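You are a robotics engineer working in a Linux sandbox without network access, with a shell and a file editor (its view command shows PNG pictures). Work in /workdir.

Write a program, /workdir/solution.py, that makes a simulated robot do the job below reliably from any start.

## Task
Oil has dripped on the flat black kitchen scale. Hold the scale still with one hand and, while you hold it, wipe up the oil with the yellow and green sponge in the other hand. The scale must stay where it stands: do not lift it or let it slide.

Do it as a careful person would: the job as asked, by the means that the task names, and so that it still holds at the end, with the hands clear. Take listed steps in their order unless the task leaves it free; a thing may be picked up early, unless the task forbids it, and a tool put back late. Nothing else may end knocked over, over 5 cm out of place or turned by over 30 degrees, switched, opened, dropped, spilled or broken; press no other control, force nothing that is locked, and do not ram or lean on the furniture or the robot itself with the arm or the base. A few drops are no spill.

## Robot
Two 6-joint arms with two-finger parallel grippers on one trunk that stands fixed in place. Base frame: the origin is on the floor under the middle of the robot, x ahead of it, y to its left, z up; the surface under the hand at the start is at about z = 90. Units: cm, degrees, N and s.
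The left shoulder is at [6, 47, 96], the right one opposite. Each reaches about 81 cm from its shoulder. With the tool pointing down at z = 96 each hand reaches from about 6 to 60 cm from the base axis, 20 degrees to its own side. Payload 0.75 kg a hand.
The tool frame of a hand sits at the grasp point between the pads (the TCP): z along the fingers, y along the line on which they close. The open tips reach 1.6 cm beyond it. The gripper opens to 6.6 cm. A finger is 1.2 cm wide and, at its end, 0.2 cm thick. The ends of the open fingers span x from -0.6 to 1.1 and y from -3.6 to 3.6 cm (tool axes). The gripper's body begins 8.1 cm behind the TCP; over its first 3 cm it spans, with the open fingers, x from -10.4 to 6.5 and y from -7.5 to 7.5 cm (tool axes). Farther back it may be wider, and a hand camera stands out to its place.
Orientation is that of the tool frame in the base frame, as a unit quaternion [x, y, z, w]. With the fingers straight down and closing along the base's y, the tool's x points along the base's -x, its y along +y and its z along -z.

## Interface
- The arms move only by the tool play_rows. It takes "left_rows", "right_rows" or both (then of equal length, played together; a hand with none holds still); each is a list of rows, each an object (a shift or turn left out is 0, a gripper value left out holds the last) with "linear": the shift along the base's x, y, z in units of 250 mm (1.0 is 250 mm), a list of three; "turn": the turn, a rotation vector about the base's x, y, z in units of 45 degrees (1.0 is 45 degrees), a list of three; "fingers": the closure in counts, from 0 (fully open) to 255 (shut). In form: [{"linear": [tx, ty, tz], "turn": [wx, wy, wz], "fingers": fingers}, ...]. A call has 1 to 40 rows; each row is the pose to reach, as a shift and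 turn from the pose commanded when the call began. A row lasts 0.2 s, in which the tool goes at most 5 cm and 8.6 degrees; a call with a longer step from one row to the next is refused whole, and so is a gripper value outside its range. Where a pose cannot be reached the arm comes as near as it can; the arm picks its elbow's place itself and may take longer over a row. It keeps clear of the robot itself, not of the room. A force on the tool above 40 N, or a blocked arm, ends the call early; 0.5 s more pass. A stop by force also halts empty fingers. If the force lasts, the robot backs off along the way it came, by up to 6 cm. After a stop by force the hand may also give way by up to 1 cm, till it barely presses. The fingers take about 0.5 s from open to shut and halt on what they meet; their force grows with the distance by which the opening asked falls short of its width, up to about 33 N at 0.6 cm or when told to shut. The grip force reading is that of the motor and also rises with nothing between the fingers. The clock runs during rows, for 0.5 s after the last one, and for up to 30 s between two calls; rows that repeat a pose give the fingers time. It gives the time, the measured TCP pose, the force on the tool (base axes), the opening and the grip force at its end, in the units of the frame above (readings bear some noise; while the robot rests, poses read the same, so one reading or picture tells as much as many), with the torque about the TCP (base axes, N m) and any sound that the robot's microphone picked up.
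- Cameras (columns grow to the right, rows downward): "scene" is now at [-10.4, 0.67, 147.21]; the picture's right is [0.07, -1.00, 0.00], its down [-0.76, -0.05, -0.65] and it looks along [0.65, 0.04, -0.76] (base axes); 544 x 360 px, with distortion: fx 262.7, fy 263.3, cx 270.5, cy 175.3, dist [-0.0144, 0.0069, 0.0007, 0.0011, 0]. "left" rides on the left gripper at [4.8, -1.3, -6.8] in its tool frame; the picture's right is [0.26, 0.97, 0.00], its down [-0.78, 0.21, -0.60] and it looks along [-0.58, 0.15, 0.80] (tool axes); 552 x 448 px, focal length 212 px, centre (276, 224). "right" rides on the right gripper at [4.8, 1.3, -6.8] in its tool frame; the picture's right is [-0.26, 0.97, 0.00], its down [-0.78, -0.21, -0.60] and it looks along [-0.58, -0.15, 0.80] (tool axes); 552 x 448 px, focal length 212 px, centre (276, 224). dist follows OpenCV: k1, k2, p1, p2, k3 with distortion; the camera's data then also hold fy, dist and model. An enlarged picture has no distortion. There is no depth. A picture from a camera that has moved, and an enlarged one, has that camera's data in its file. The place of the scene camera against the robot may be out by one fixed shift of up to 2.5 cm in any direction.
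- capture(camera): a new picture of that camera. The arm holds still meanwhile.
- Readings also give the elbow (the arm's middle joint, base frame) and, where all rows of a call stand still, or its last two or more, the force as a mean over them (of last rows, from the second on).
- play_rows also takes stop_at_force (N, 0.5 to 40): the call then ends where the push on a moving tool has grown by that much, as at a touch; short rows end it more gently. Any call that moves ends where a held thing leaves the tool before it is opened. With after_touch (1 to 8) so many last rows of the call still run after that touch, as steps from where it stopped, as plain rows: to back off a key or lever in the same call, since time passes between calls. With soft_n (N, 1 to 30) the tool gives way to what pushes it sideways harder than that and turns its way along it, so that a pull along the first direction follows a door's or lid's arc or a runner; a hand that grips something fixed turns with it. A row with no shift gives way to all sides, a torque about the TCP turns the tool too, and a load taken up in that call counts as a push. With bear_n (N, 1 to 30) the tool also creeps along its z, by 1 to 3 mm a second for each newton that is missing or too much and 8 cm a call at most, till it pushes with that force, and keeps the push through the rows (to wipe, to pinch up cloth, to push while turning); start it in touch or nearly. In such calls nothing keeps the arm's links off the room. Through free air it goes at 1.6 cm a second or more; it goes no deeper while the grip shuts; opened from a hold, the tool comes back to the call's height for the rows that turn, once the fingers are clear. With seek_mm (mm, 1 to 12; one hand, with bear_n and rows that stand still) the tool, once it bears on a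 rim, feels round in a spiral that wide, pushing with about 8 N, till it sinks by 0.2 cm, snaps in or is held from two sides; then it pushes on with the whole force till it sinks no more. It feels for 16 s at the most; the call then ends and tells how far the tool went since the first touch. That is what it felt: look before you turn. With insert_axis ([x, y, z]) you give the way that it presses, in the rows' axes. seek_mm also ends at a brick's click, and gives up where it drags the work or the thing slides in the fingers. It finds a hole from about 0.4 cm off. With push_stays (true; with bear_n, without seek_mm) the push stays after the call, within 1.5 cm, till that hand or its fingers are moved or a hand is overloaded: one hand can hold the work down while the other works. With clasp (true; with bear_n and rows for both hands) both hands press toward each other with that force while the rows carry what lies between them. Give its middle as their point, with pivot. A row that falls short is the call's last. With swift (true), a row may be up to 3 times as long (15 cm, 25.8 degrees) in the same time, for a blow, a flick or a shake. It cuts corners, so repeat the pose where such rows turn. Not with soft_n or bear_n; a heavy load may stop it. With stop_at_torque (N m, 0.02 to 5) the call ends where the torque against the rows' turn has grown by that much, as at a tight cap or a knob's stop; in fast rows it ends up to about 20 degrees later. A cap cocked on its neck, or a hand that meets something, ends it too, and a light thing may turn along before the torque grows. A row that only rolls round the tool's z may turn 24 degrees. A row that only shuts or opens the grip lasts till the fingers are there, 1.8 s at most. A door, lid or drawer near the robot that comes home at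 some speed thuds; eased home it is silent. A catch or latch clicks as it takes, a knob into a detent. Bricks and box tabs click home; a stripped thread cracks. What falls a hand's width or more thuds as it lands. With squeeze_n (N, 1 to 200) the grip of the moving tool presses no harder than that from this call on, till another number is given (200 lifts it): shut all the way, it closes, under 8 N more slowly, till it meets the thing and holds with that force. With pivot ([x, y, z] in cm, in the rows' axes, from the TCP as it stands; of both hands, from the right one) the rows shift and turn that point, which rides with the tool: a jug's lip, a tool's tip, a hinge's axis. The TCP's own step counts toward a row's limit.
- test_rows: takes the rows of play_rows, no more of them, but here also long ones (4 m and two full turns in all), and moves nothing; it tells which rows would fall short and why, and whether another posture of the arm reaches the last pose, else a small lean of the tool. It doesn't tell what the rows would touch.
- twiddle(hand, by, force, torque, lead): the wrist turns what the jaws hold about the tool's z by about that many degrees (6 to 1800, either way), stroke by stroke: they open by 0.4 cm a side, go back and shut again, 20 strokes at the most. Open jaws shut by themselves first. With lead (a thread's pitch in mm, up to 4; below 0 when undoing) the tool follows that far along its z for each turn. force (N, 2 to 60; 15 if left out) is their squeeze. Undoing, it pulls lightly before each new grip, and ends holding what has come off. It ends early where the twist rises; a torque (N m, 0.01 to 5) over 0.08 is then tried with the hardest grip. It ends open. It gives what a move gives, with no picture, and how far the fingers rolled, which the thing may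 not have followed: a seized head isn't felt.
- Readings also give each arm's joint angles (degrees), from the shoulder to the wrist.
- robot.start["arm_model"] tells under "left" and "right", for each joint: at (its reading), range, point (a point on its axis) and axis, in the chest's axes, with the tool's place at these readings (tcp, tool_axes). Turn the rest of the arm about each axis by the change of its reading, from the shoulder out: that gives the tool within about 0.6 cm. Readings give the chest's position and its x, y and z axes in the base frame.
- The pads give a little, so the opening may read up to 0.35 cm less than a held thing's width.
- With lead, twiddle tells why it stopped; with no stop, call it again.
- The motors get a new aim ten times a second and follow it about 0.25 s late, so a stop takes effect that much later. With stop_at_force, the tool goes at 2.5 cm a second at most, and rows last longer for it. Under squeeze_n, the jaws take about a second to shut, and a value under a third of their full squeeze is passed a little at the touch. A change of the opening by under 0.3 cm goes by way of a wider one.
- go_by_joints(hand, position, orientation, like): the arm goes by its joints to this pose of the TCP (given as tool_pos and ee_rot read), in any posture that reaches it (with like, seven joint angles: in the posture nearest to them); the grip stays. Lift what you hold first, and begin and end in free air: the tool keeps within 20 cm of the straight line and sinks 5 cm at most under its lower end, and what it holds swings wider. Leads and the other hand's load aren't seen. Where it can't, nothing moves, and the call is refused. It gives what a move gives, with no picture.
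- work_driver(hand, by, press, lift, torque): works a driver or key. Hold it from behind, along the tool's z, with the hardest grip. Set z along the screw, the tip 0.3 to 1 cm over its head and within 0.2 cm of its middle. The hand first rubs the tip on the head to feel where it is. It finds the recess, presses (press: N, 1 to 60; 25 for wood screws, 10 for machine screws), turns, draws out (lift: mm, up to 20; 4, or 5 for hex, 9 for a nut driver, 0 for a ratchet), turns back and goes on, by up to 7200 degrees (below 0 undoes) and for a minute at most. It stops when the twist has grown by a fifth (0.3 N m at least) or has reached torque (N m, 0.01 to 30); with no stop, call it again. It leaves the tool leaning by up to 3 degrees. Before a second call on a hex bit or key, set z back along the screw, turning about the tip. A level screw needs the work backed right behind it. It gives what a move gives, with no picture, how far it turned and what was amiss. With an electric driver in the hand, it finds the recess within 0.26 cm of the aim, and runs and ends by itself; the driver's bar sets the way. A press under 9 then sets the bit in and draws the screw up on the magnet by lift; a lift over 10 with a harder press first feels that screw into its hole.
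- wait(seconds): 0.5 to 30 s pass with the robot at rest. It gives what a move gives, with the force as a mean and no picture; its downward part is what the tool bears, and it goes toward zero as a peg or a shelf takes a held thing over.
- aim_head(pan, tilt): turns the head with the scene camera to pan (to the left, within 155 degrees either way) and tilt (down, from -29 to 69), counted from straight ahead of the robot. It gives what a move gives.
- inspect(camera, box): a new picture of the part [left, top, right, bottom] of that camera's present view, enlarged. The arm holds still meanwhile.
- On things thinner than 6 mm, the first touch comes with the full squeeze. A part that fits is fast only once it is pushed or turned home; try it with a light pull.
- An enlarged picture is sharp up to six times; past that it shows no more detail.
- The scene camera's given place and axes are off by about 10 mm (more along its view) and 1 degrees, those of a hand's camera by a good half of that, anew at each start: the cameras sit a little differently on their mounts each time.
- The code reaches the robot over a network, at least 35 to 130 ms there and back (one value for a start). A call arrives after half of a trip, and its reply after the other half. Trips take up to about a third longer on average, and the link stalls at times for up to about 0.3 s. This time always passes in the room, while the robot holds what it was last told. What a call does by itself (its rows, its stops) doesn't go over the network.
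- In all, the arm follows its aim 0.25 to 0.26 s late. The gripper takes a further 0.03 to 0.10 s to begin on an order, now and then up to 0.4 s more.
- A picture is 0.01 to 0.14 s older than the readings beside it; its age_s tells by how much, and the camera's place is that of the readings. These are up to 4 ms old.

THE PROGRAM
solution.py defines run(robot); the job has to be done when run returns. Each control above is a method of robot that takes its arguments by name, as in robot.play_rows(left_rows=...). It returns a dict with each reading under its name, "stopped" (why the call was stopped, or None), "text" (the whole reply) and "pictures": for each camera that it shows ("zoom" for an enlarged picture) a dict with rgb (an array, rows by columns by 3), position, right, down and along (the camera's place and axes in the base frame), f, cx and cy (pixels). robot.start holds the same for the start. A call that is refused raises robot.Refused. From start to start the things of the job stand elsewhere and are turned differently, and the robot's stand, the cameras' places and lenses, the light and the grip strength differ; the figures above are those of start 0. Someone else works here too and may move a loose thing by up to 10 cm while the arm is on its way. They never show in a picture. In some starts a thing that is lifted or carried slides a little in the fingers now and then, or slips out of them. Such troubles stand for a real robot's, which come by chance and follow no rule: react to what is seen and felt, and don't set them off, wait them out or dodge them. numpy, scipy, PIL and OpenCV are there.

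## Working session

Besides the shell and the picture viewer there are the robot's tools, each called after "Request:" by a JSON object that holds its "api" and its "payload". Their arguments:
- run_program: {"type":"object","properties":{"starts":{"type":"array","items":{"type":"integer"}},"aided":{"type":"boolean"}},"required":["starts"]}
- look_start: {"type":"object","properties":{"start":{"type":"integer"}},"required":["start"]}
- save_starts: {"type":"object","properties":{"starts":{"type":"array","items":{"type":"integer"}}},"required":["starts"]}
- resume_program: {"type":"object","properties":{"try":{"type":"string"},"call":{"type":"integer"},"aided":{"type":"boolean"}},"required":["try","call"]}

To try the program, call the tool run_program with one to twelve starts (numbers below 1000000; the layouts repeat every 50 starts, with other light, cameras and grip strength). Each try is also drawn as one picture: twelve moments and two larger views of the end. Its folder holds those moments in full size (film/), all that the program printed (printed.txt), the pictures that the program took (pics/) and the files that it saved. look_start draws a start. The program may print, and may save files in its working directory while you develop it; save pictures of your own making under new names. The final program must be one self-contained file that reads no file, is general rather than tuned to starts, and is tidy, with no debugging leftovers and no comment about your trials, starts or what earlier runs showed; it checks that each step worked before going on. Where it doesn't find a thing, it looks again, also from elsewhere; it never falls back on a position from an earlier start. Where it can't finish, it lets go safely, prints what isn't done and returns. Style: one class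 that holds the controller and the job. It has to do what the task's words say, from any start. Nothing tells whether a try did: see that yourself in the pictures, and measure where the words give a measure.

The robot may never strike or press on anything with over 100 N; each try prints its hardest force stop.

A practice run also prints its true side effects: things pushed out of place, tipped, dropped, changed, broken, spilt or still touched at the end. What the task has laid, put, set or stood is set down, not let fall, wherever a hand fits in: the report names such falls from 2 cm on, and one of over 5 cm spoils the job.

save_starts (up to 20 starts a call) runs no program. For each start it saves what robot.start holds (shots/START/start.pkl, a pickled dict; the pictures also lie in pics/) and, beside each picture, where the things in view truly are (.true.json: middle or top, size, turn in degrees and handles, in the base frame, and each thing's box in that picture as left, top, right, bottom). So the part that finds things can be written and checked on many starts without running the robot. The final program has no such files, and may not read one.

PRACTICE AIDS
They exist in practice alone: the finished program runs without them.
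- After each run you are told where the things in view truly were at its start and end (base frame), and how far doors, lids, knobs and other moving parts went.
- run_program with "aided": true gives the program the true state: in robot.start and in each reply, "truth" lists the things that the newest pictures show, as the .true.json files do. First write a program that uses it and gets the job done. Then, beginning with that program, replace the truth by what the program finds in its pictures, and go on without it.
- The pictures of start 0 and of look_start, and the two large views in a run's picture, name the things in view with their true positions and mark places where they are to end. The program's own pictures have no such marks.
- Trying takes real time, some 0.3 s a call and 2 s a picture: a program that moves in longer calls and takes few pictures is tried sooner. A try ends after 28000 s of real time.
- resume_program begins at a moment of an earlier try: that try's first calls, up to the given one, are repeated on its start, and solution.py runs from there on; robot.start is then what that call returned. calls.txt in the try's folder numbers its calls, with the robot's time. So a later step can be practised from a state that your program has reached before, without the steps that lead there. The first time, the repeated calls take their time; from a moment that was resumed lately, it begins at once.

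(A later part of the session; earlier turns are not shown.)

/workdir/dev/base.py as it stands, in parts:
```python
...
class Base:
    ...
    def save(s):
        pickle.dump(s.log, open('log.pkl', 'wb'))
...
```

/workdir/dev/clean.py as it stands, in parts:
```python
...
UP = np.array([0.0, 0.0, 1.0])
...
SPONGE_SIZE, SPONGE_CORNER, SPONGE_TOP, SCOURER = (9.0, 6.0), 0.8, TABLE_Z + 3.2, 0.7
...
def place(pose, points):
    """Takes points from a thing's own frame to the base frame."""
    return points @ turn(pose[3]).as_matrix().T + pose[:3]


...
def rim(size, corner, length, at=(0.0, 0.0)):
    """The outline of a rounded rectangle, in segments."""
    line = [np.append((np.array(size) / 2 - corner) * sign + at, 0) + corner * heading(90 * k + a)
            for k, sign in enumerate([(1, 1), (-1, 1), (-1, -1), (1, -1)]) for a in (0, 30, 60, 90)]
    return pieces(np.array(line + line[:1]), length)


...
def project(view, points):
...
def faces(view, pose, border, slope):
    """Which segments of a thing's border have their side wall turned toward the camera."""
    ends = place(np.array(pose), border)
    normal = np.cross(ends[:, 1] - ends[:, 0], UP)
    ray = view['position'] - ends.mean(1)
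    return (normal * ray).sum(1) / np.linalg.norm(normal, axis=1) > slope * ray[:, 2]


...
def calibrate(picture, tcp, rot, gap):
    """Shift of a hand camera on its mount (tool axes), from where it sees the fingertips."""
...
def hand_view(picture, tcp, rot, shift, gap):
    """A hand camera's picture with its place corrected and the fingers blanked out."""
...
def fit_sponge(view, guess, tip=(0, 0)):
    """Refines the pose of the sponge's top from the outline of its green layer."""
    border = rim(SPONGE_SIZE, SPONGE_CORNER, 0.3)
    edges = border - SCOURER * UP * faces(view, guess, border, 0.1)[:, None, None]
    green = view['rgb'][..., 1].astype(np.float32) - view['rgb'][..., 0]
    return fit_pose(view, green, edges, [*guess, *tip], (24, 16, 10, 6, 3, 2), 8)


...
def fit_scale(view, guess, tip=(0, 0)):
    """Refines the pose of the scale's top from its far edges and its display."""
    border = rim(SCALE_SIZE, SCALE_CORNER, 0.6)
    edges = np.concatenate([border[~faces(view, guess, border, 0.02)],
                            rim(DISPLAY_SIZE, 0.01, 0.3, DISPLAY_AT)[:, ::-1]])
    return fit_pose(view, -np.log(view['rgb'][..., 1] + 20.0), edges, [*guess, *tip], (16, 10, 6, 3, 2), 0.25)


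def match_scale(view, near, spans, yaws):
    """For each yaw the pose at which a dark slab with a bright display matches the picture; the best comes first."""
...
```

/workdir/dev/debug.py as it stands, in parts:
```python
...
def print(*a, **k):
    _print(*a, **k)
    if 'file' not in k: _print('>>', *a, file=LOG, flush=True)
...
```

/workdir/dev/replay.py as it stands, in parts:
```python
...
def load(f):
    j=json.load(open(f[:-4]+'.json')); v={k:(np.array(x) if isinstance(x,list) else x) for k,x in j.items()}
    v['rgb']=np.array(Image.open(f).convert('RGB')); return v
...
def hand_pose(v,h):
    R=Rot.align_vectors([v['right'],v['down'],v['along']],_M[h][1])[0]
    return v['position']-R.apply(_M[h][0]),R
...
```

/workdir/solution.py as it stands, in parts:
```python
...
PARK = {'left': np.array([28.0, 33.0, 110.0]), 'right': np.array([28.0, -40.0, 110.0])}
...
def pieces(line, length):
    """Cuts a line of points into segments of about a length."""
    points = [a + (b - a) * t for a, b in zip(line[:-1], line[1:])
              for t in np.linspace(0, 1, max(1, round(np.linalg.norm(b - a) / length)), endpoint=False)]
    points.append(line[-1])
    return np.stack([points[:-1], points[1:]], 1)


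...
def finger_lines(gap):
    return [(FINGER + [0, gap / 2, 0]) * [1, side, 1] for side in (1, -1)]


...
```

```bash
cd /workdir && cat > /tmp/c.py <<'E'
exec(open('/workdir/dev/replay.py').read())
import pickle
from multiprocessing import Pool
cs=pickle.load(open('/tmp/holds.pkl','rb'))
def one(i):
    name,pose,views=cs[i]; (v,t,R),(v2,t2,R2)=[(dict(v,rgb=v['rgb'].astype(np.float32)),t,R) for v,t,R in views]
    a=fit_scale(v,pose); b=fit_scale(v,match_scale(v,pose,(6,6),pose[3]+np.arange(-8,9,4))[0])
    best=max(a,b,key=lambda f:f['score']); n=fit_scale(v2,best['pose'],best['tip'])
    return name,a['score'],b['score'],np.linalg.norm((a['pose']-b['pose'])[:2]),best['pose']-pose,n['score'],n['pose']-best['pose'],t2[2]
if __name__=='__main__':
    with Pool(2) as p: rs=p.map(one,range(len(cs)))
    for r in rs:
        if min(r[1],r[2])<0.8 or r[5]<0.75 or r[3]>0.5: print(r[0],'direct %.2f match %.2f apart %.1f'%r[1:4],r[4],'near %.2f'%r[5],r[6],r[7].round(0))
    print(np.percentile([max(r[1],r[2]) for r in rs],[0,1,5,25,50]),np.percentile([r[5] for r in rs],[0,1,5,25,50]))
    print(np.percentile([np.linalg.norm(r[6][:2]) for r in rs],[50,90,99,100]),np.percentile([np.linalg.norm(r[4][:2]) for r in rs],[50,90,99,100]))
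E
time python /tmp/c.py
```

```text
009_start19 direct 0.53 match 0.18 apart 3.6 [ 2.36 -0.35 -0.04 -3.12] near 0.45 [-0.35  0.3  -0.19  0.38] 99.0
019_start24 direct 0.59 match 0.89 apart 1.5 [-1.6   0.91 -0.62  1.03] near 0.94 [0.07 0.04 0.22 0.11] 99.0
021_start53 direct 0.29 match 1.00 apart 2.5 [ 0.41  2.31 -0.68  2.87] near 0.98 [0.15 0.04 0.17 0.16] 99.0
021_start68 direct 0.86 match 0.96 apart 1.2 [-0.33 -0.05  0.43  2.14] near 0.90 [ 0.68  1.15  0.44 -1.28] 100.0
022_start26 direct 0.35 match 0.89 apart 0.8 [-0.02  1.95 -0.42 -1.59] near 0.82 [-0.65 -0.22  0.12 -0.22] 99.0
022_start34 direct 0.28 match 0.95 apart 0.4 [-0.03 -0.97  0.71  3.16] near 0.80 [-0.56  0.27  0.45  4.85] 100.0
023_start84 direct 0.39 match 0.76 apart 1.2 [ 0.68 -1.49  0.83  2.73] near 0.84 [ 0.01  0.92 -0.44  0.8 ] 100.0
032_start57 direct 0.00 match 0.99 apart 3.1 [-2.8   1.42 -0.52 -3.76] near 0.97 [ 0.52 -0.24  0.28  0.56] 99.0
032_start73 direct 0.43 match 0.91 apart 3.7 [-1.62  0.16  0.09  3.59] near 0.91 [-0.    0.36 -0.4  -0.49] 106.0
033_start38 direct 0.00 match 0.97 apart 3.2 [-2.01  2.46 -0.12 -1.02] near 1.00 [ 0.24 -0.13 -0.63  0.12] 99.0
033_start82 direct 0.96 match 0.95 apart 1.1 [-0.17  1.25  0.45  3.77] near 0.98 [ 0.07  0.34 -0.16  0.1 ] 100.0
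034_start100 direct 0.36 match 1.00 apart 2.3 [ 1.13  2.17 -0.76  0.68] near 0.99 [-0.27 -0.24  0.19 -0.46] 98.0
035_start174 direct 0.45 match 0.94 apart 1.3 [ 0.38  2.12 -0.62  1.55] near 0.92 [-0.06 -0.19  0.49  0.02] 98.0
036_start47 direct 0.32 match 1.00 apart 2.6 [ 2.51 -1.97 -0.2   2.63] near 0.89 [-0.08 -0.05 -0.02 -0.56] 99.0
036_start48 direct 0.22 match 0.88 apart 2.6 [-2.26  1.71 -0.26 -2.51] near 0.94 [-0.7   0.03  0.05 -0.04] 99.0
036_start49 direct 0.41 match 0.87 apart 2.4 [ 1.35  1.45 -0.43 -1.35] near 1.00 [-0.54 -0.01  0.05 -0.72] 99.0
044_start49 direct 0.41 match 0.87 apart 2.6 [ 1.38  1.42 -0.42 -1.36] near 1.00 [-0.52  0.01  0.04 -0.6 ] 99.0
045_start13 direct 0.35 match 0.91 apart 1.7 [-0.81  1.6   0.19 -5.46] near 0.99 [-0.44  0.15 -0.16 -0.61] 99.0
045_start24 direct 0.55 match 0.89 apart 0.7 [-1.65  0.8  -0.59  0.75] near 0.94 [-0.   -0.05  0.33 -0.12] 99.0
045_start47 direct 0.36 match 1.00 apart 1.7 [ 2.43 -1.98 -0.2   2.74] near 0.97 [-0.18 -0.1   0.04 -0.33] 99.0
046_start13 direct 0.36 match 0.89 apart 1.6 [-0.77  1.65  0.17 -5.5 ] near 1.00 [-0.48  0.14 -0.17 -0.56] 99.0
046_start47 direct 0.36 match 1.00 apart 1.6 [ 2.45 -1.97 -0.2   2.67] near 0.94 [-0.06 -0.06 -0.02 -0.4 ] 99.0
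047_start102 direct 0.41 match 1.00 apart 1.0 [ 1.67 -0.77  0.64  1.02] near 1.00 [0.13 0.03 0.05 0.79] 100.0
047_start103 direct 0.65 match 0.91 apart 1.6 [-1.29  0.42 -0.59  1.35] near 0.97 [ 0.04  0.03  0.3  -0.04] 99.0
047_start108 direct 0.44 match 0.94 apart 1.9 [-1.25  0.49 -1.12 -2.21] near 0.97 [-0.2  -0.19  0.22 -0.86] 99.0
048_start103 direct 0.64 match 0.91 apart 1.6 [-1.35  0.42 -0.61  1.28] near 0.97 [0.09 0.04 0.32 0.  ] 99.0
049_start103 direct 0.65 match 0.91 apart 1.6 [-1.34  0.42 -0.58  1.27] near 0.97 [0.05 0.07 0.24 0.04] 99.0
050_start103 direct 0.64 match 0.91 apart 1.5 [-1.33  0.46 -0.56  1.27] near 0.99 [0.05 0.01 0.27 0.05] 99.0
052_start103 direct 0.64 match 0.91 apart 1.7 [-1.35  0.46 -0.62  1.27] near 0.96 [0.06 0.01 0.31 0.04] 99.0
053_start118 direct 0.38 match 0.99 apart 3.4 [ 2.2  -2.23  0.17  0.31] near 1.00 [0.02 0.75 0.13 0.04] 99.0
053_start122 direct 0.59 match 1.00 apart 1.4 [ 1.21 -0.74  0.12  0.66] near 1.00 [-0.22 -0.16  0.06 -0.68] 100.0
053_start137 direct 0.56 match 0.84 apart 3.8 [-0.79  2.22 -0.14 -0.92] near 0.86 [-0.15  0.05  0.14  0.14] 99.0
053_start145 direct 0.93 match 0.95 apart 1.0 [-0.23  0.6   0.3   3.3 ] near 1.00 [-0.08  0.06 -0.13  0.44] 100.0
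054_start126 direct 0.37 match 0.89 apart 1.6 [-0.45  0.78 -0.36 -0.88] near 0.91 [-0.64 -0.31  0.11 -0.21] 99.0
054_start128 direct 0.70 match 1.00 apart 2.1 [ 2.79 -0.97 -0.03  3.47] near 1.00 [-0.05 -0.04  0.12  0.09] 99.0
054_start131 direct 0.46 match 0.97 apart 0.5 [ 0.6  -0.63  0.47 -2.24] near 1.00 [-0.08 -0.36  0.22  2.16] 100.0
054_start134 direct 0.86 match 0.73 apart 1.2 [0.74 1.94 1.06 3.18] near 0.81 [ 0.22  0.31 -0.02  0.83] 100.0
058_start131 direct 0.46 match 0.97 apart 0.5 [ 0.68 -0.51  0.48 -2.39] near 1.00 [-0.17 -0.45  0.26  2.34] 100.0
059_start102 direct 0.44 match 1.00 apart 1.1 [ 1.63 -0.78  0.65  1.14] near 1.00 [0.18 0.05 0.04 0.7 ] 100.0
059_start131 direct 0.47 match 0.99 apart 0.6 [ 0.64 -0.59  0.46 -2.27] near 1.00 [-0.1  -0.37  0.24  2.17] 100.0
060_start152 direct 0.97 match 0.96 apart 2.1 [ 0.72 -0.57  0.63  2.63] near 1.00 [ 0.32 -0.03 -0.13  0.83] 98.0
060_start195 direct 1.00 match 0.96 apart 1.1 [0.57 1.11 0.52 4.48] near 0.99 [ 0.04  0.31 -0.24 -0.14] 101.0
061_start612 direct 0.56 match 0.99 apart 3.9 [-2.55 -0.86 -0.42 -1.98] near 0.91 [-0.24 -0.04 -0.   -0.54] 99.0
061_start817 direct 0.34 match 0.86 apart 4.0 [-2.13 -1.76 -0.08 -0.63] near 0.93 [ 0.19  0.08  0.02 -0.2 ] 99.0
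062_start120269 direct 0.53 match 0.97 apart 2.7 [-2.77  2.94 -0.7  -2.7 ] near 1.00 [-0.01 -0.4   0.28 -0.34] 98.0
062_start238807 direct 1.00 match 0.40 apart 3.2 [-1.27  1.13 -0.24 -1.42] near 0.97 [-0.02 -0.08  0.01  0.06] 106.0
062_start5258 direct 0.44 match 0.96 apart 2.0 [-1.79  1.49 -1.16 -1.14] near 1.00 [-0.21 -0.23  0.2  -0.95] 99.0
[0.53 0.83 0.85 0.92 0.98] [0.45 0.81 0.86 0.95 0.99]
[0.27 0.71 0.91 1.33] [1.46 2.41 3.18 4.04]
real	0m16.402s
user	0m31.124s
sys	0m0.743s
```

```bash
cd /workdir && sed -n 20,75p runs/060_start135/log.txt | cut -c1-170; cat > /tmp/d.py <<'E'
import glob,re,numpy as np,collections
np.set_printoptions(precision=2,suppress=True,linewidth=200)
S=collections.defaultdict(list)
for d in sorted(glob.glob('/workdir/runs/0[456]*_start*')):
    if int(d.split('/')[-1][:3])<45: continue
    try: L=open(d+'/log.txt').read().split('\n')
    except: continue
    cur=None;best=None
    for l in L:
        if re.match(r'\d+ ',l) or l.startswith('>>'):
            if cur and best is not None: S[cur].append((best,d.split('/')[-1]))
            cur=l.split()[2].split('<')[0] if ' capture ' in l or ' inspect ' in l else None; best=None
            if cur and ' inspect ' in l: cur=l.split()[2].split('<')[1]
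        elif 'fit_s' in l and cur:
            sc=float(re.search(r'sc (\S+)',l).group(1)); best=max(best or 0,sc)
for k,v in S.items():
    v.sort(); print(k,len(v),np.percentile([a for a,b in v],[0,1,5,25,50]),v[:8])
E
python /tmp/d.py; grep -h Setback runs/0[456]*/printed.txt | sort | uniq -c
```

```text
    choose_tilt 38
    choose_hold (array([6.55, 8.9 , 0.  ]), np.float64(-61.50305497324879))
11 12.8 move<hold_scale l [ 34.15  17.8  106.74] st 38.6 F [0.1, 1.6, 6.1] gap 6.61 0.1 -  
12 capture hold_scale left
    fit_scale [44.86 10.32 92.56 99.67] tip [-1.94  1.13] sc 0.99 seen 1.00 m 0.00
13 14.4 move<hold_scale l [34.5  16.05 99.63] st 35.2 F [1.0, -0.4, 7.1] gap 6.61 0.0 -  
14 capture hold_scale left
    fit_scale [ 44.83  10.78  92.52 100.38] tip [-2.11  1.48] sc 1.00 seen 1.00 m 0.00
15 16.2 hold_scale l [34.5  16.04 99.55] st 35.2 F [1.1, 0.0, 6.3] gap 0.0 20.2 -  
16 17.9 move<hold_scale l [34.28 16.5  95.09] st 32.6 F [-1.7, -0.9, 5.1] gap 0.0 20.7 -  
17 21.3 press<hold_scale l [34.43 16.37 93.45] st 31.7 F [-1.2, 3.1, 13.7] gap 0.0 20.9 H  
    choose_tilt 35
18 aim_head views<locate_sponge<hover_over_sponge 
19 capture views<locate_sponge<hover_over_sponge scene
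    fit_sponge [ 41.   -14.5   95.64  85.02] tip [ 0. -0.] sc 1.00 seen 1.00 m 0.00
    choose_grasp (array([ 41.  , -14.5 ,  93.2 ,  85.02]), 35, 1, 42)
20 26.6 move<move_beside<hover_over_sponge r [ 38.14 -20.09 103.91] st 38.5 F [-11.7, -5.9, -2.4] gap 6.61 0.2 H  
21 capture search_sponge<hover_over_sponge<approach_sponge right
    fit_sponge [ 41.75 -15.75  94.36  81.75] tip [-2.19 -0.95] sc 1.00 seen 1.00 m 0.00
22 28.3 move<move_beside<take_sponge r [ 38.71 -18.27 101.6 ] st 37.1 F [0.4, -1.8, 7.2] gap 6.61 0.1 H  
23 29.3 move<move_beside<take_sponge r [ 38.36 -18.2  101.15] st 36.9 F [1.7, -0.4, 5.4] gap 6.61 0.1 H  
24 capture follow_sponge<take_sponge right
    fit_sponge [ 41.77 -15.91  94.09  81.51] tip [-2.54 -1.07] sc 0.99 seen 1.00 m 0.00
25 30.9 move<move_beside<take_sponge r [ 38.51 -16.88  98.02] st 36.2 F [2.0, -0.3, 7.7] gap 6.61 0.1 H  
26 capture follow_sponge<take_sponge right
    fit_sponge [ 41.81 -16.02  93.91  81.24] tip [-2.58 -1.08] sc 0.99 seen 1.00 m 0.00
27 33.1 move<move_beside<edge_in r [ 39.13 -16.83  96.7 ] st 36.1 F [-2.1, -1.5, 5.7] gap 6.61 0.0 H  
28 35.0 move<move_beside<edge_in r [ 40.12 -17.22  95.62] st 36.1 F [-8.9, -5.8, 2.1] gap 6.61 0.0 H  
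29 36.8 move<move_beside<edge_in r [ 41.64 -17.37  95.47] st 37.3 F [-12.7, -5.4, 0.0] gap 6.61 0.0 H  
      T sponge [41.9, -15.2, 91.6] top 93.2 yaw 87
30 38.2 move<move_beside<edge_in r [ 42.35 -17.41  95.29] st 39.1 F [-13.6, -5.5, -0.8] gap 6.61 0.0 H  
      T sponge [42.3, -15.2, 91.6] top 93.2 yaw -89
31 capture follow_sponge<take_sponge right
      T sponge [42.3, -15.2, 91.6] top 93.2 yaw -90
    fit_sponge [ 42.67 -15.93  93.97  85.5 ] tip [-2.58 -0.76] sc 0.97 seen 1.00 m 0.00
32 39.6 move<move_beside<edge_in r [ 42.74 -17.29  95.22] st 40.2 F [-13.9, -4.5, -1.2] gap 6.61 0.1 H  
      T sponge [42.5, -15.2, 91.6] top 93.2 yaw -89
33 41.1 move<move_beside<edge_in r [ 43.52 -17.24  94.87] st 42.5 F [-15.1, -5.3, -0.7] gap 6.61 0.1 H  
      T sponge [43.0, -15.2, 91.6] top 93.2 yaw -86
34 42.7 move<move_beside<edge_in r [ 43.96 -17.29  94.41] st 43.5 F [-15.0, -5.6, -1.0] gap 6.61 0.1 H  
      T sponge [43.3, -15.1, 91.6] top 93.2 yaw -84
35 capture lean_of<lean_of<take_sponge right
    fit_sponge [ 43.82 -15.65  94.05  91.05] tip [-2.22 -0.77] sc 0.97 seen 1.00 m 0.00
   LEAN 0.0 h -1.3
36 44.3 sink<take_sponge r [ 44.2  -17.23  93.89] st 43.5 F [1.6, 0.1, 6.8] gap 6.61 0.1 H  
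      T sponge [43.6, -15.0, 91.6] top 93.2 yaw -84
37 45.8 sink<take_sponge r [ 44.2  -17.2   93.28] st 43.3 F [3.4, 1.0, 6.1] gap 6.61 0.1 H  
38 49.2 take_sponge r [ 44.14 -17.26  93.19] st 43.3 F [-7.0, -2.4, 3.4] gap 4.45 6.4 H  
      T sponge [43.5, -15.1, 91.6] top 93.2 yaw -85
39 50.8 move<rise<take_sponge r [ 44.05 -17.28  95.28] st 44.6 F [1.9, 2.2, -8.0] gap 3.98 5.9 H  
      T sponge [43.4, -15.3, 93.3] top 95.2 yaw -86
40 52.0 move<rise<take_sponge r [ 44.15 -17.22  97.23] st 44.8 F [4.5, 1.4, -7.6] gap 3.7 6.8 H  
      T sponge [43.6, -15.2, 95.2] top 97.1 yaw -85
41 capture roll_in_grip<take_sponge right
      T sponge [43.6, -15.2, 95.2] top 97.1 yaw -86
    sponge_roll 1.0283536685041668
views 452 [0.43 0.43 0.44 1.   1.  ] [(0.43, '054_start125'), (0.43, '054_start125'), (0.43, '054_start125'), (0.43, '054_start125'), (0.43, '054_start125'), (0.43, '054_start125'), (0.43, '054_start125'), (0.43, '054_start125')]
locate_scale 205 [0.72 0.72 0.8  0.84 0.92] [(0.72, '045_start47'), (0.72, '045_start47'), (0.72, '046_start47'), (0.72, '046_start47'), (0.79, '053_start118'), (0.79, '053_start118'), (0.79, '054_start130'), (0.79, '054_start130')]
hold_scale 220 [0.71 0.71 0.74 0.91 0.98] [(0.71, '045_start90'), (0.71, '045_start90'), (0.71, '045_start90'), (0.71, '045_start90'), (0.71, '045_start90'), (0.71, '046_start90'), (0.71, '054_start190'), (0.72, '045_start90')]
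search_sponge 245 [0.97 0.97 0.99 1.   1.  ] [(0.97, '045_start24'), (0.97, '048_start95'), (0.97, '049_start95'), (0.97, '058_start66'), (0.98, '045_start95'), (0.98, '048_start95'), (0.98, '048_start95'), (0.98, '049_start95')]
follow_sponge 577 [0.68 0.84 0.95 0.98 0.99] [(0.68, '045_start140'), (0.71, '045_start90'), (0.71, '046_start90'), (0.72, '046_start140'), (0.79, '054_start190'), (0.83, '058_start66'), (0.84, '049_start66'), (0.85, '049_start66')]
oil_left 205 [0.69 0.7  0.74 0.8  0.89] [(0.69, '046_start47'), (0.69, '046_start47'), (0.7, '045_start47'), (0.7, '046_start47'), (0.71, '045_start47'), (0.71, '045_start47'), (0.72, '060_start195'), (0.72, '060_start195')]
lift_off 544 [0.33 0.81 0.95 0.99 1.  ] [(0.33, '047_start103'), (0.33, '048_start103'), (0.39, '048_start113'), (0.64, '060_start195'), (0.81, '059_start132'), (0.81, '059_start95'), (0.82, '059_start95'), (0.84, '059_start95')]
edge_in 16 [0.82 0.83 0.86 0.93 0.94] [(0.82, '048_start66'), (0.88, '048_start95'), (0.91, '048_start66'), (0.91, '048_start95'), (0.93, '048_start37'), (0.94, '048_start109'), (0.94, '048_start37'), (0.94, '048_start66')]
lean_of 139 [0.51 0.64 0.75 0.92 0.96] [(0.51, '058_start66'), (0.64, '049_start66'), (0.64, '058_start95'), (0.69, '059_start66'), (0.73, '058_start66'), (0.73, '059_start132'), (0.75, '049_start95'), (0.75, '049_start95')]
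      6 Setback: a finger caught the sponge's edge
      1 Setback: a finger caught the sponge's edge.
      8 Setback: no scale with oil on it was found.
      3 Setback: the fingers did not close on the sponge's flanks
      8 Setback: the left camera does not see the scale where it was expected.
      4 Setback: the left fingers did not come to rest on the scale.
      2 Setback: the left hand was stopped: stopped in row 4 (left hand): the force on the tool passed its limit at 40 N (the readings are from after the stop); the commanded pose is now the measured one.
      1 Setback: the left hand was stopped: stopped in row 5 (left hand): the force on the tool passed its limit at 40 N (the readings are from after the stop); the commanded pose is now the measured one.
     11 Setback: the left hand was stopped: stopped in row 6 (left hand): the force on the tool passed its limit at 40 N (the readings are from after the stop); the commanded pose is now the measured one.
      2 Setback: the left hand was stopped: stopped in row 7 (left hand): the force on the tool passed its limit at 40 N (the readings are from after the stop); the commanded pose is now the measured one.
      1 Setback: the right hand was stopped: stopped in row 3 (right hand): the force on the tool passed its limit at 51 N (the readings are from after the stop); the commanded pose is now the measured one
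      1 Setback: the right hand was stopped: stopped in row 3 (right hand): the force on the tool passed its limit at 53 N (the readings are from after the stop); the commanded pose is now the measured one.
      1 Setback: the right hand was stopped: stopped in row 4 (right hand): the force on the tool passed its limit at 43 N (the readings are from after the stop); the commanded pose is now the measured one
      3 Setback: the sponge did not lie flat
      2 Setback: the sponge did not lie flat.
      1 Setback: the sponge does not come off the fingers
      2 Setback: the sponge does not lie as it lay.
      1 Setback: the sponge does not lie where it was expected
      1 Setback: the sponge has moved or tipped
      2 Setback: the sponge was not found
     11 Setback: the sponge was not found.
```

```bash
cd /workdir && for d in runs/045_start90 runs/045_start140 runs/054_start190 runs/046_start140; do echo == $d; grep -A1 -E 'capture (hold_scale|follow_sponge)' $d/log.txt | grep -v '^--' | grep -v '  T ' | cut -c1-110 | paste - - | head -24; done; grep -A2 -E 'capture follow_sponge' runs/054_start190/log.txt | cut -c1-110
```

```text
== runs/045_start90
13 capture follow_sponge<take_sponge<hand_over right	    fit_sponge [44.76 -8.61 94.21 36.85] tip [-1.1  -2.17] sc 0.99 seen 1.00 m 0.00
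15 capture follow_sponge<take_sponge<hand_over right	    fit_sponge [44.82 -8.56 93.94 36.8 ] tip [-1.51 -1.82] sc 1.00 seen 1.00 m 0.00
20 capture follow_sponge<take_sponge<hand_over right	    fit_sponge [44.4  -7.52 93.72 34.8 ] tip [-1.34 -1.18] sc 0.96 seen 1.00 m 0.00
47 capture follow_sponge<take_sponge left	    fit_sponge [ 31.44   0.23  93.93 274.39] tip [0.1  0.52] sc 0.99 seen 1.00 m 0.00
49 capture follow_sponge<take_sponge left	    fit_sponge [ 31.43   0.18  93.7  274.51] tip [0.44 0.47] sc 0.99 seen 1.00 m 0.00
54 capture follow_sponge<take_sponge left	    fit_sponge [ 32.31   0.02  93.61 274.54] tip [0.07 0.79] sc 0.71 seen 1.00 m 0.00
70 capture hold_scale right	    fit_scale [45.   24.77 91.01 53.65] tip [-2.43 -0.85] sc 1.00 seen 1.00 m 0.00
72 capture hold_scale right	    fit_scale [45.14 24.72 91.21 53.96] tip [-2.57 -1.05] sc 0.71 seen 1.00 m 0.00
106 capture hold_scale right	    fit_scale [45.08 24.71 91.   53.52] tip [-2.48 -0.78] sc 0.99 seen 1.00 m 0.00
108 capture hold_scale right	    fit_scale [45.29 24.71 91.2  53.82] tip [-2.55 -0.99] sc 0.71 seen 1.00 m 0.00
132 capture hold_scale right	    fit_scale [45.12 24.69 90.96 53.37] tip [-2.5  -0.65] sc 0.99 seen 1.00 m 0.00
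134 capture hold_scale right	    fit_scale [45.38 24.65 91.16 53.62] tip [-2.61 -0.96] sc 0.74 seen 1.00 m 0.00
158 capture hold_scale right	    fit_scale [45.26 24.6  90.99 52.97] tip [-2.45 -0.83] sc 0.99 seen 1.00 m 0.00
160 capture hold_scale right	    fit_scale [45.51 24.62 91.19 53.22] tip [-2.6  -0.95] sc 0.73 seen 1.00 m 0.00
185 capture hold_scale right	    fit_scale [45.32 24.56 90.94 52.6 ] tip [-2.54 -0.75] sc 1.00 seen 1.00 m 0.00
187 capture hold_scale right	    fit_scale [45.59 24.63 91.21 52.79] tip [-2.57 -0.9 ] sc 0.71 seen 1.00 m 0.00
211 capture hold_scale right	    fit_scale [45.41 24.57 90.98 52.49] tip [-2.45 -0.77] sc 0.99 seen 1.00 m 0.00
213 capture hold_scale right	    fit_scale [45.66 24.61 91.19 52.71] tip [-2.55 -1.  ] sc 0.71 seen 1.00 m 0.00
237 capture hold_scale right	    fit_scale [45.47 24.57 90.99 52.24] tip [-2.55 -0.85] sc 0.98 seen 1.00 m 0.00
239 capture hold_scale right	    fit_scale [45.71 24.56 91.22 52.45] tip [-2.5  -1.01] sc 0.71 seen 1.00 m 0.00
263 capture hold_scale right	    fit_scale [45.64 24.53 90.94 51.51] tip [-2.4  -0.63] sc 0.98 seen 1.00 m 0.00
265 capture hold_scale right	    fit_scale [45.86 24.52 91.23 51.84] tip [-2.54 -1.01] sc 0.72 seen 1.00 m 0.00
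303 capture follow_sponge<take_sponge<return_sponge right	    fit_sponge [32.03 -0.64 93.96 87.17] tip [-0.59 -0.77] sc 0.99 seen 1.00 m 0.00
305 capture follow_sponge<take_sponge<return_sponge right	    fit_sponge [32.07 -0.65 93.75 86.96] tip [-0.9  -0.65] sc 0.99 seen 1.00 m 0.00
== runs/045_start140
13 capture follow_sponge<take_sponge<hand_over right	    fit_sponge [44.72 -8.54 94.3  36.86] tip [-0.78 -2.22] sc 1.00 seen 1.00 m 0.00
15 capture follow_sponge<take_sponge<hand_over right	    fit_sponge [44.79 -8.53 94.03 36.78] tip [-1.25 -2.01] sc 0.99 seen 1.00 m 0.00
20 capture follow_sponge<take_sponge<hand_over right	    fit_sponge [44.35 -7.67 93.82 33.74] tip [-1.16 -1.4 ] sc 0.99 seen 1.00 m 0.00
50 capture follow_sponge<take_sponge left	    fit_sponge [ 31.58   0.27  93.85 273.18] tip [0.23 0.82] sc 0.99 seen 1.00 m 0.00
52 capture follow_sponge<take_sponge left	    fit_sponge [ 31.59   0.26  93.71 273.18] tip [0.4  0.64] sc 0.99 seen 1.00 m 0.00
57 capture follow_sponge<take_sponge left	    fit_sponge [ 32.62   0.08  93.6  273.53] tip [-0.11  1.13] sc 0.68 seen 1.00 m 0.00
73 capture hold_scale right	    fit_scale [45.08 24.65 90.88 53.55] tip [-2.54 -0.72] sc 0.98 seen 1.00 m 0.00
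75 capture hold_scale right	    fit_scale [45.23 24.69 91.07 53.87] tip [-2.64 -0.84] sc 0.84 seen 1.00 m 0.00
109 capture hold_scale right	    fit_scale [45.1  24.58 90.86 53.5 ] tip [-2.58 -0.77] sc 0.97 seen 1.00 m 0.00
111 capture hold_scale right	    fit_scale [45.31 24.68 91.12 53.66] tip [-2.62 -0.88] sc 0.83 seen 1.00 m 0.00
135 capture hold_scale right	    fit_scale [45.24 24.59 90.92 53.09] tip [-2.53 -0.75] sc 0.99 seen 1.00 m 0.00
137 capture hold_scale right	    fit_scale [45.41 24.62 91.14 53.31] tip [-2.6  -0.91] sc 0.87 seen 1.00 m 0.00
161 capture hold_scale right	    fit_scale [45.22 24.51 90.87 53.05] tip [-2.58 -0.71] sc 0.97 seen 1.00 m 0.00
163 capture hold_scale right	    fit_scale [45.45 24.64 91.07 53.17] tip [-2.61 -0.85] sc 0.91 seen 1.00 m 0.00
187 capture hold_scale right	    fit_scale [45.38 24.58 90.88 52.66] tip [-2.55 -0.75] sc 0.99 seen 1.00 m 0.00
189 capture hold_scale right	    fit_scale [45.53 24.61 91.13 52.89] tip [-2.54 -0.92] sc 0.83 seen 1.00 m 0.00
212 capture hold_scale right	    fit_scale [45.4  24.55 90.87 52.64] tip [-2.6  -0.69] sc 0.99 seen 1.00 m 0.00
214 capture hold_scale right	    fit_scale [45.62 24.61 91.1  52.77] tip [-2.58 -0.91] sc 0.80 seen 1.00 m 0.00
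238 capture hold_scale right	    fit_scale [45.5  24.57 90.89 52.49] tip [-2.52 -0.72] sc 1.00 seen 1.00 m 0.00
240 capture hold_scale right	    fit_scale [45.66 24.61 91.18 52.59] tip [-2.49 -0.94] sc 0.87 seen 1.00 m 0.00
264 capture hold_scale right	    fit_scale [45.76 24.56 90.91 51.78] tip [-2.61 -0.7 ] sc 0.98 seen 1.00 m 0.00
266 capture hold_scale right	    fit_scale [45.85 24.54 91.14 51.97] tip [-2.54 -0.89] sc 0.89 seen 1.00 m 0.00
306 capture follow_sponge<take_sponge<return_sponge right	    fit_sponge [32.39 -0.06 93.95 87.42] tip [-0.48 -1.04] sc 0.99 seen 1.00 m 0.00
308 capture follow_sponge<take_sponge<return_sponge right	    fit_sponge [32.41 -0.01 93.77 87.19] tip [-0.8  -0.82] sc 0.99 seen 1.00 m 0.00
== runs/054_start190
13 capture follow_sponge<take_sponge<hand_over right	    fit_sponge [44.8  -8.51 94.21 36.82] tip [-0.56 -2.65] sc 1.00 seen 1.00 m 0.00
15 capture follow_sponge<take_sponge<hand_over right	    fit_sponge [44.85 -8.49 93.94 36.73] tip [-1.04 -2.37] sc 1.00 seen 1.00 m 0.00
20 capture follow_sponge<take_sponge<hand_over right	    fit_sponge [44.44 -7.52 93.7  33.97] tip [-0.86 -1.59] sc 0.96 seen 1.00 m 0.00
50 capture follow_sponge<take_sponge left	    fit_sponge [ 31.34   0.27  94.07 274.84] tip [0.55 0.4 ] sc 0.99 seen 1.00 m 0.00
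52 capture follow_sponge<take_sponge left	    fit_sponge [ 31.34   0.21  93.89 275.  ] tip [0.81 0.49] sc 0.99 seen 1.00 m 0.00
57 capture follow_sponge<take_sponge left	74 capture hold_scale right
    fit_scale [44.96 24.78 90.87 53.8 ] tip [-2.58 -1.04] sc 0.97 seen 1.00 m 0.00	76 capture hold_scale right
    fit_scale [45.13 24.86 91.16 53.91] tip [-2.59 -1.28] sc 0.71 seen 1.00 m 0.00	129 capture follow_sponge<take_sponge<return_sponge right
    fit_sponge [32.07 -0.27 93.83 81.75] tip [-0.02 -0.97] sc 0.99 seen 1.00 m 0.00	131 capture follow_sponge<take_sponge<return_sponge right
    fit_sponge [32.1  -0.27 93.64 81.58] tip [-0.4 -0.9] sc 0.99 seen 1.00 m 0.00	136 capture follow_sponge<take_sponge<return_sponge right
== runs/046_start140
13 capture follow_sponge<take_sponge<hand_over right	    fit_sponge [44.73 -8.55 94.27 36.83] tip [-0.91 -2.27] sc 1.00 seen 1.00 m 0.00
15 capture follow_sponge<take_sponge<hand_over right	    fit_sponge [44.79 -8.53 94.02 36.83] tip [-1.26 -2.02] sc 0.99 seen 1.00 m 0.00
20 capture follow_sponge<take_sponge<hand_over right	    fit_sponge [44.33 -7.77 93.81 33.11] tip [-1.17 -1.42] sc 0.97 seen 1.00 m 0.00
46 capture follow_sponge<take_sponge left	    fit_sponge [ 31.65   0.38  93.84 274.01] tip [0.26 0.87] sc 0.99 seen 1.00 m 0.00
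48 capture follow_sponge<take_sponge left	    fit_sponge [ 31.68   0.38  93.71 274.11] tip [0.39 0.7 ] sc 0.99 seen 1.00 m 0.00
53 capture follow_sponge<take_sponge left	    fit_sponge [ 32.7    0.15  93.55 274.28] tip [0.22 1.02] sc 0.72 seen 1.00 m 0.00
69 capture hold_scale right	    fit_scale [45.   24.64 90.89 53.57] tip [-2.52 -0.62] sc 1.00 seen 1.00 m 0.00
71 capture hold_scale right	    fit_scale [45.21 24.71 90.97 53.83] tip [-2.54 -0.95] sc 0.85 seen 1.00 m 0.00
123 capture follow_sponge<take_sponge<return_sponge right	    fit_sponge [32.12 -0.07 93.97 88.41] tip [-0.46 -0.97] sc 0.99 seen 1.00 m 0.00
125 capture follow_sponge<take_sponge<return_sponge right	    fit_sponge [32.09 -0.02 93.74 88.2 ] tip [-0.85 -0.96] sc 0.99 seen 1.00 m 0.00
130 capture follow_sponge<take_sponge<return_sponge right	    fit_sponge [33.02  0.28 93.8  90.53] tip [-0.94 -0.7 ] sc 0.99 seen 1.00 m 0.00
13 capture follow_sponge<take_sponge<hand_over right
    fit_sponge [44.8  -8.51 94.21 36.82] tip [-0.56 -2.65] sc 1.00 seen 1.00 m 0.00
14 14.1 move<move_beside<take_sponge r [ 45.35 -11.86  98.1 ] st 43.6 F [-12.4, -7.5, 0.4] gap 6.6 0.1 -  
15 capture follow_sponge<take_sponge<hand_over right
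    fit_sponge [44.85 -8.49 93.94 36.73] tip [-1.04 -2.37] sc 1.00 seen 1.00 m 0.00
16 16.2 move<move_beside<edge_in r [ 45.44 -11.1   97.44] st 43.3 F [2.6, -0.1, 6.6] gap 6.6 0.1 -  
--
20 capture follow_sponge<take_sponge<hand_over right
    fit_sponge [44.44 -7.52 93.7  33.97] tip [-0.86 -1.59] sc 0.96 seen 1.00 m 0.00
21 22.9 move<move_beside<edge_in r [43.23 -8.35 94.79] st 43.0 F [-9.4, -11.2, 0.0] gap 6.6 0.1 -  
--
50 capture follow_sponge<take_sponge left
    fit_sponge [ 31.34   0.27  94.07 274.84] tip [0.55 0.4 ] sc 0.99 seen 1.00 m 0.00
51 61.2 move<move_beside<take_sponge l [28.09  1.67 97.73] st 39.8 F [-5.1, 13.4, -1.9] gap 6.6 0.0 -  
52 capture follow_sponge<take_sponge left
    fit_sponge [ 31.34   0.21  93.89 275.  ] tip [0.81 0.49] sc 0.99 seen 1.00 m 0.00
53 63.2 move<move_beside<edge_in l [28.89  1.28 96.99] st 40.0 F [-5.8, 8.5, 1.4] gap 6.6 0.1 -  
--
57 capture follow_sponge<take_sponge left
      T sponge [32.5, 0.1, 91.6] top 93.2 yaw -86
    fit_sponge [ 32.08   0.23  93.86 274.42] tip [0.17 0.98] sc 0.79 seen 1.00 m 0.00
--
129 capture follow_sponge<take_sponge<return_sponge right
    fit_sponge [32.07 -0.27 93.83 81.75] tip [-0.02 -0.97] sc 0.99 seen 1.00 m 0.00
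130 190.3 move<move_beside<take_sponge r [28.73 -1.36 97.67] st 40.7 F [-4.8, -13.2, 0.3] gap 6.6 0.1 -  
131 capture follow_sponge<take_sponge<return_sponge right
    fit_sponge [32.1  -0.27 93.64 81.58] tip [-0.4 -0.9] sc 0.99 seen 1.00 m 0.00
132 192.4 move<move_beside<edge_in r [29.72 -0.95 96.99] st 40.8 F [-1.1, -0.5, 5.4] gap 6.6 0.1 -  
--
136 capture follow_sponge<take_sponge<return_sponge right
      T sponge [33.0, 0.2, 91.6] top 93.2 yaw 84
    fit_sponge [32.99  0.05 93.71 81.93] tip [-0.57 -0.65] sc 0.96 seen 1.00 m 0.00
```

```bash
cd /workdir && cat > /tmp/e.py <<'E'
exec(open('/workdir/dev/replay.py').read())
ims=[]
for d,guess,tip in (('045_start140',[32.3,0.26,93.7,273+4],[.4,.64]),('054_start190',[32.0,0.21,93.9,279],[.8,.5]),('061_start240',[32.3,0.2,93.7,277],[.4,.6])):
    ls=[f for f in sorted(glob.glob(f'/workdir/runs/{d}/pics/*_left.png'))][1:]
    v=load(ls[0]); shift,sc=calibrate(v,*hand_pose(v,'left'),6.6)
    for f in ls[3:5]:
        v=load(f); tcp,R=hand_pose(v,'left'); v=hand_view(v,tcp,R,shift,6.6)
        fit=fit_sponge(v,np.array(guess),tip); print(f[-12:],fit['pose'],fit['tip'],fit['score'])
        im=np.nan_to_num(v['rgb'],nan=128).astype(np.uint8).copy()
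        border=rim(SPONGE_SIZE,SPONGE_CORNER,.3); e=(border-SCOURER*UP*faces(v,np.array(guess),border,.1)[:,None,None])[:,0]
        for p in project(fit['view'],place(fit['pose'],e)): cv2.circle(im,tuple(np.int32(p)),1,(255,0,255),-1)
        ims.append(im)
Image.fromarray(np.vstack([np.hstack(ims[0::2]),np.hstack(ims[1::2])])).save('/workdir/dev/t.png')
E
python /tmp/e.py
```

```text
061_left.png [ 31.57   0.3   93.68 273.18] [0.4  0.64] 0.9891304347826086
067_left.png [ 32.64   0.07  93.54 273.34] [0.09 1.02] 0.72
061_left.png [ 31.9   -0.32  93.57 275.01] [0.81 0.49] 0.9891304347826086
067_left.png [ 32.65  -0.33  93.45 274.12] [0.38 0.74] 0.7954545454545454
061_left.png [ 31.68   1.04  93.7  265.37] [-0.11  1.24] 0.9782608695652174
067_left.png [ 32.53   0.99  93.61 261.72] [-0.38  1.39] 0.7777777777777778
```

View /workdir/dev/t.png

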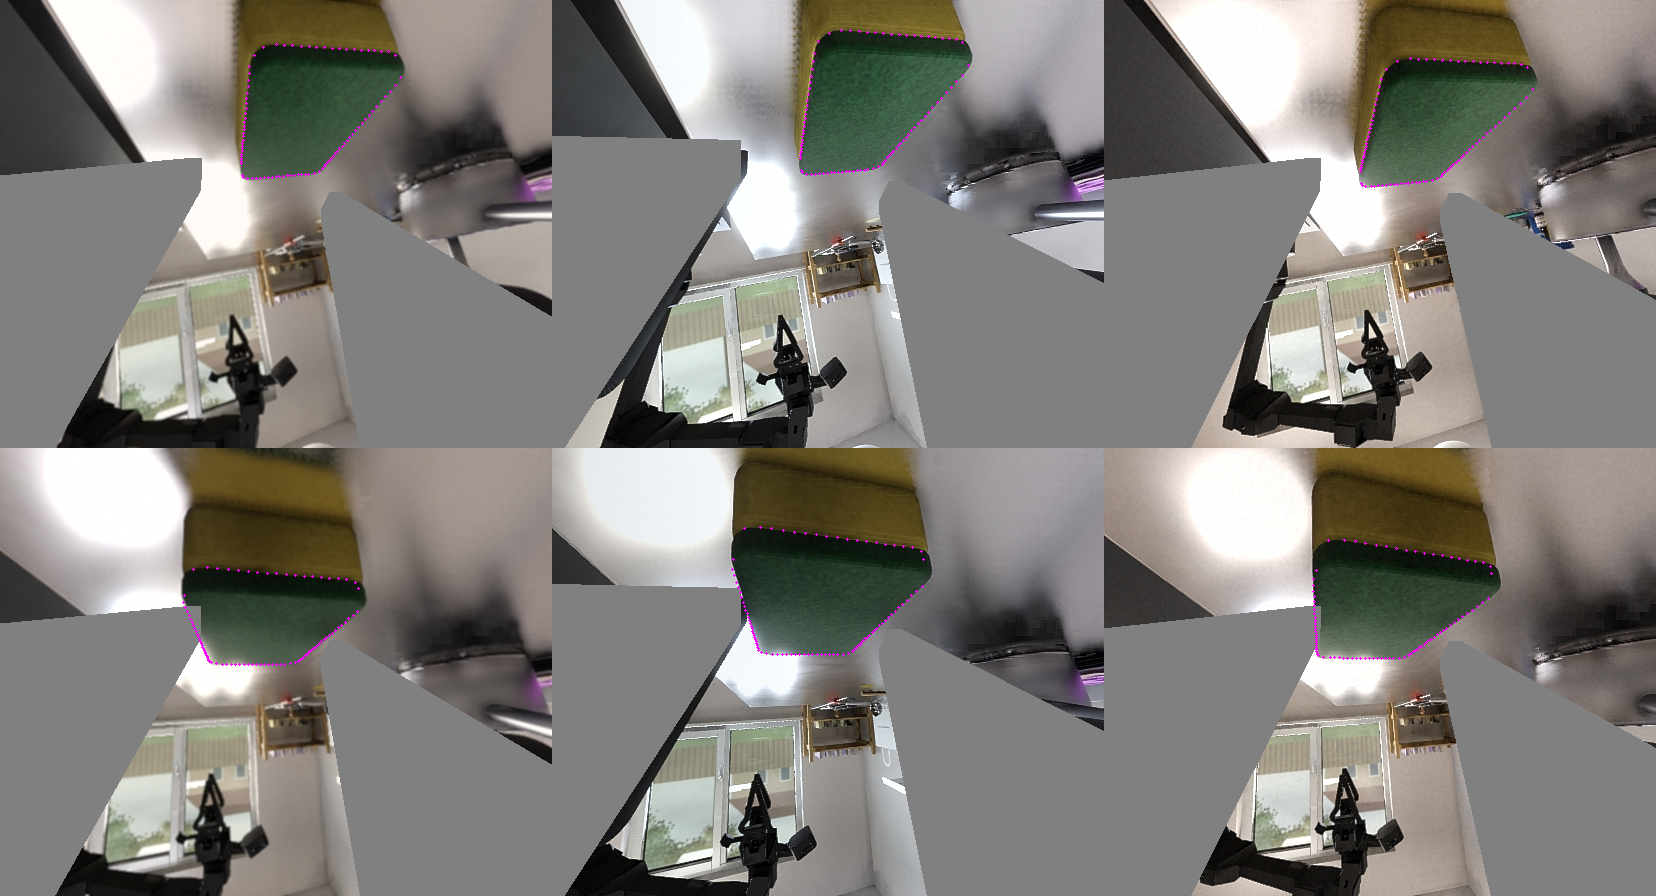

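```bash
cd /workdir && cat > /tmp/f.py <<'E'
exec(open('/workdir/dev/replay.py').read())
from multiprocessing import Pool
def one(d):
    out=[]
    for h in ('left','right'):
        try:
            if 'PARK' not in open(d+'/solution.py').read(): continue
            ls=sorted(glob.glob(f'{d}/pics/*_{h}.png'))[1:]
            v=load(ls[0]); tcp,R=hand_pose(v,h)
            if np.linalg.norm(tcp-PARK[h])>3: continue
            shift,sc=calibrate(v,tcp,R,6.6); out.append((sc,d.split('/')[-1],h,shift,ls[0]))
        except Exception as e: pass
    return out
if __name__=='__main__':
    seen={}
    for d in sorted(glob.glob('/workdir/runs/*_start*')):
        if int(d.split('/')[-1][:3])>=20: seen[d.split('start')[1]]=d
    with Pool(2) as p: rs=sum(p.map(one,list(seen.values())),[])
    rs.sort(key=lambda r:r[0]); print(len(rs))
    for r in rs[:16]: print('%.2f'%r[0],*r[1:4])
    print(np.percentile([r[0] for r in rs],[5,25,50]),np.std([r[3] for r in rs],0),np.abs([r[3] for r in rs]).max(0))
    ims=[]
    for sc,n,h,shift,f in rs[:6]:
        v=load(f); tcp,R=hand_pose(v,h); im=v['rgb'].copy()
        for l in finger_lines(6.6):
            for p in project(v,tcp+R.apply(pieces(l,.15)[:,0]-shift)): cv2.circle(im,tuple(np.int32(p)),1,(255,0,255),-1)
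        ims.append(im)
    Image.fromarray(np.vstack([np.hstack(ims[:3]),np.hstack(ims[3:])])).save('/workdir/dev/t.png')
E
python /tmp/f.py; grep calibrate runs/054_start190/log.txt
```

```text
272
0.08 061_start817 right [-0.  0. -0.]
0.56 032_start57 left [-0.  0. -0.]
0.62 054_start190 left [-0.79  0.76  0.25]
0.67 044_start40 left [-0.72  0.41  0.87]
0.72 061_start240 left [-0.06 -0.2  -0.37]
0.74 046_start140 left [ 0.18  0.51 -0.57]
0.75 021_start67 left [-0.43 -0.3   0.11]
0.76 059_start131 right [-0.49  0.1   0.21]
0.77 032_start83 left [-1.05 -0.11  0.15]
0.82 053_start117 right [-0.61 -0.17 -0.  ]
0.82 060_start139 right [-1.19 -0.51  0.42]
0.83 046_start90 left [-0.5   0.22  0.51]
0.86 054_start128 right [-0.19  0.02  0.45]
0.88 023_start86 left [ 0.33 -0.44 -0.2 ]
0.88 032_start61 left [-0.06  0.31 -0.55]
0.88 054_start127 right [-0.07  0.35 -0.27]
[0.88 1.   1.  ] [0.47 0.35 0.55] [1.53 1.11 1.54]
    calibrate (array([-0.65,  0.39, -0.5 ]), np.float64(0.75))
    calibrate (array([-0.13, -0.32, -0.31]), np.float64(1.0))
```

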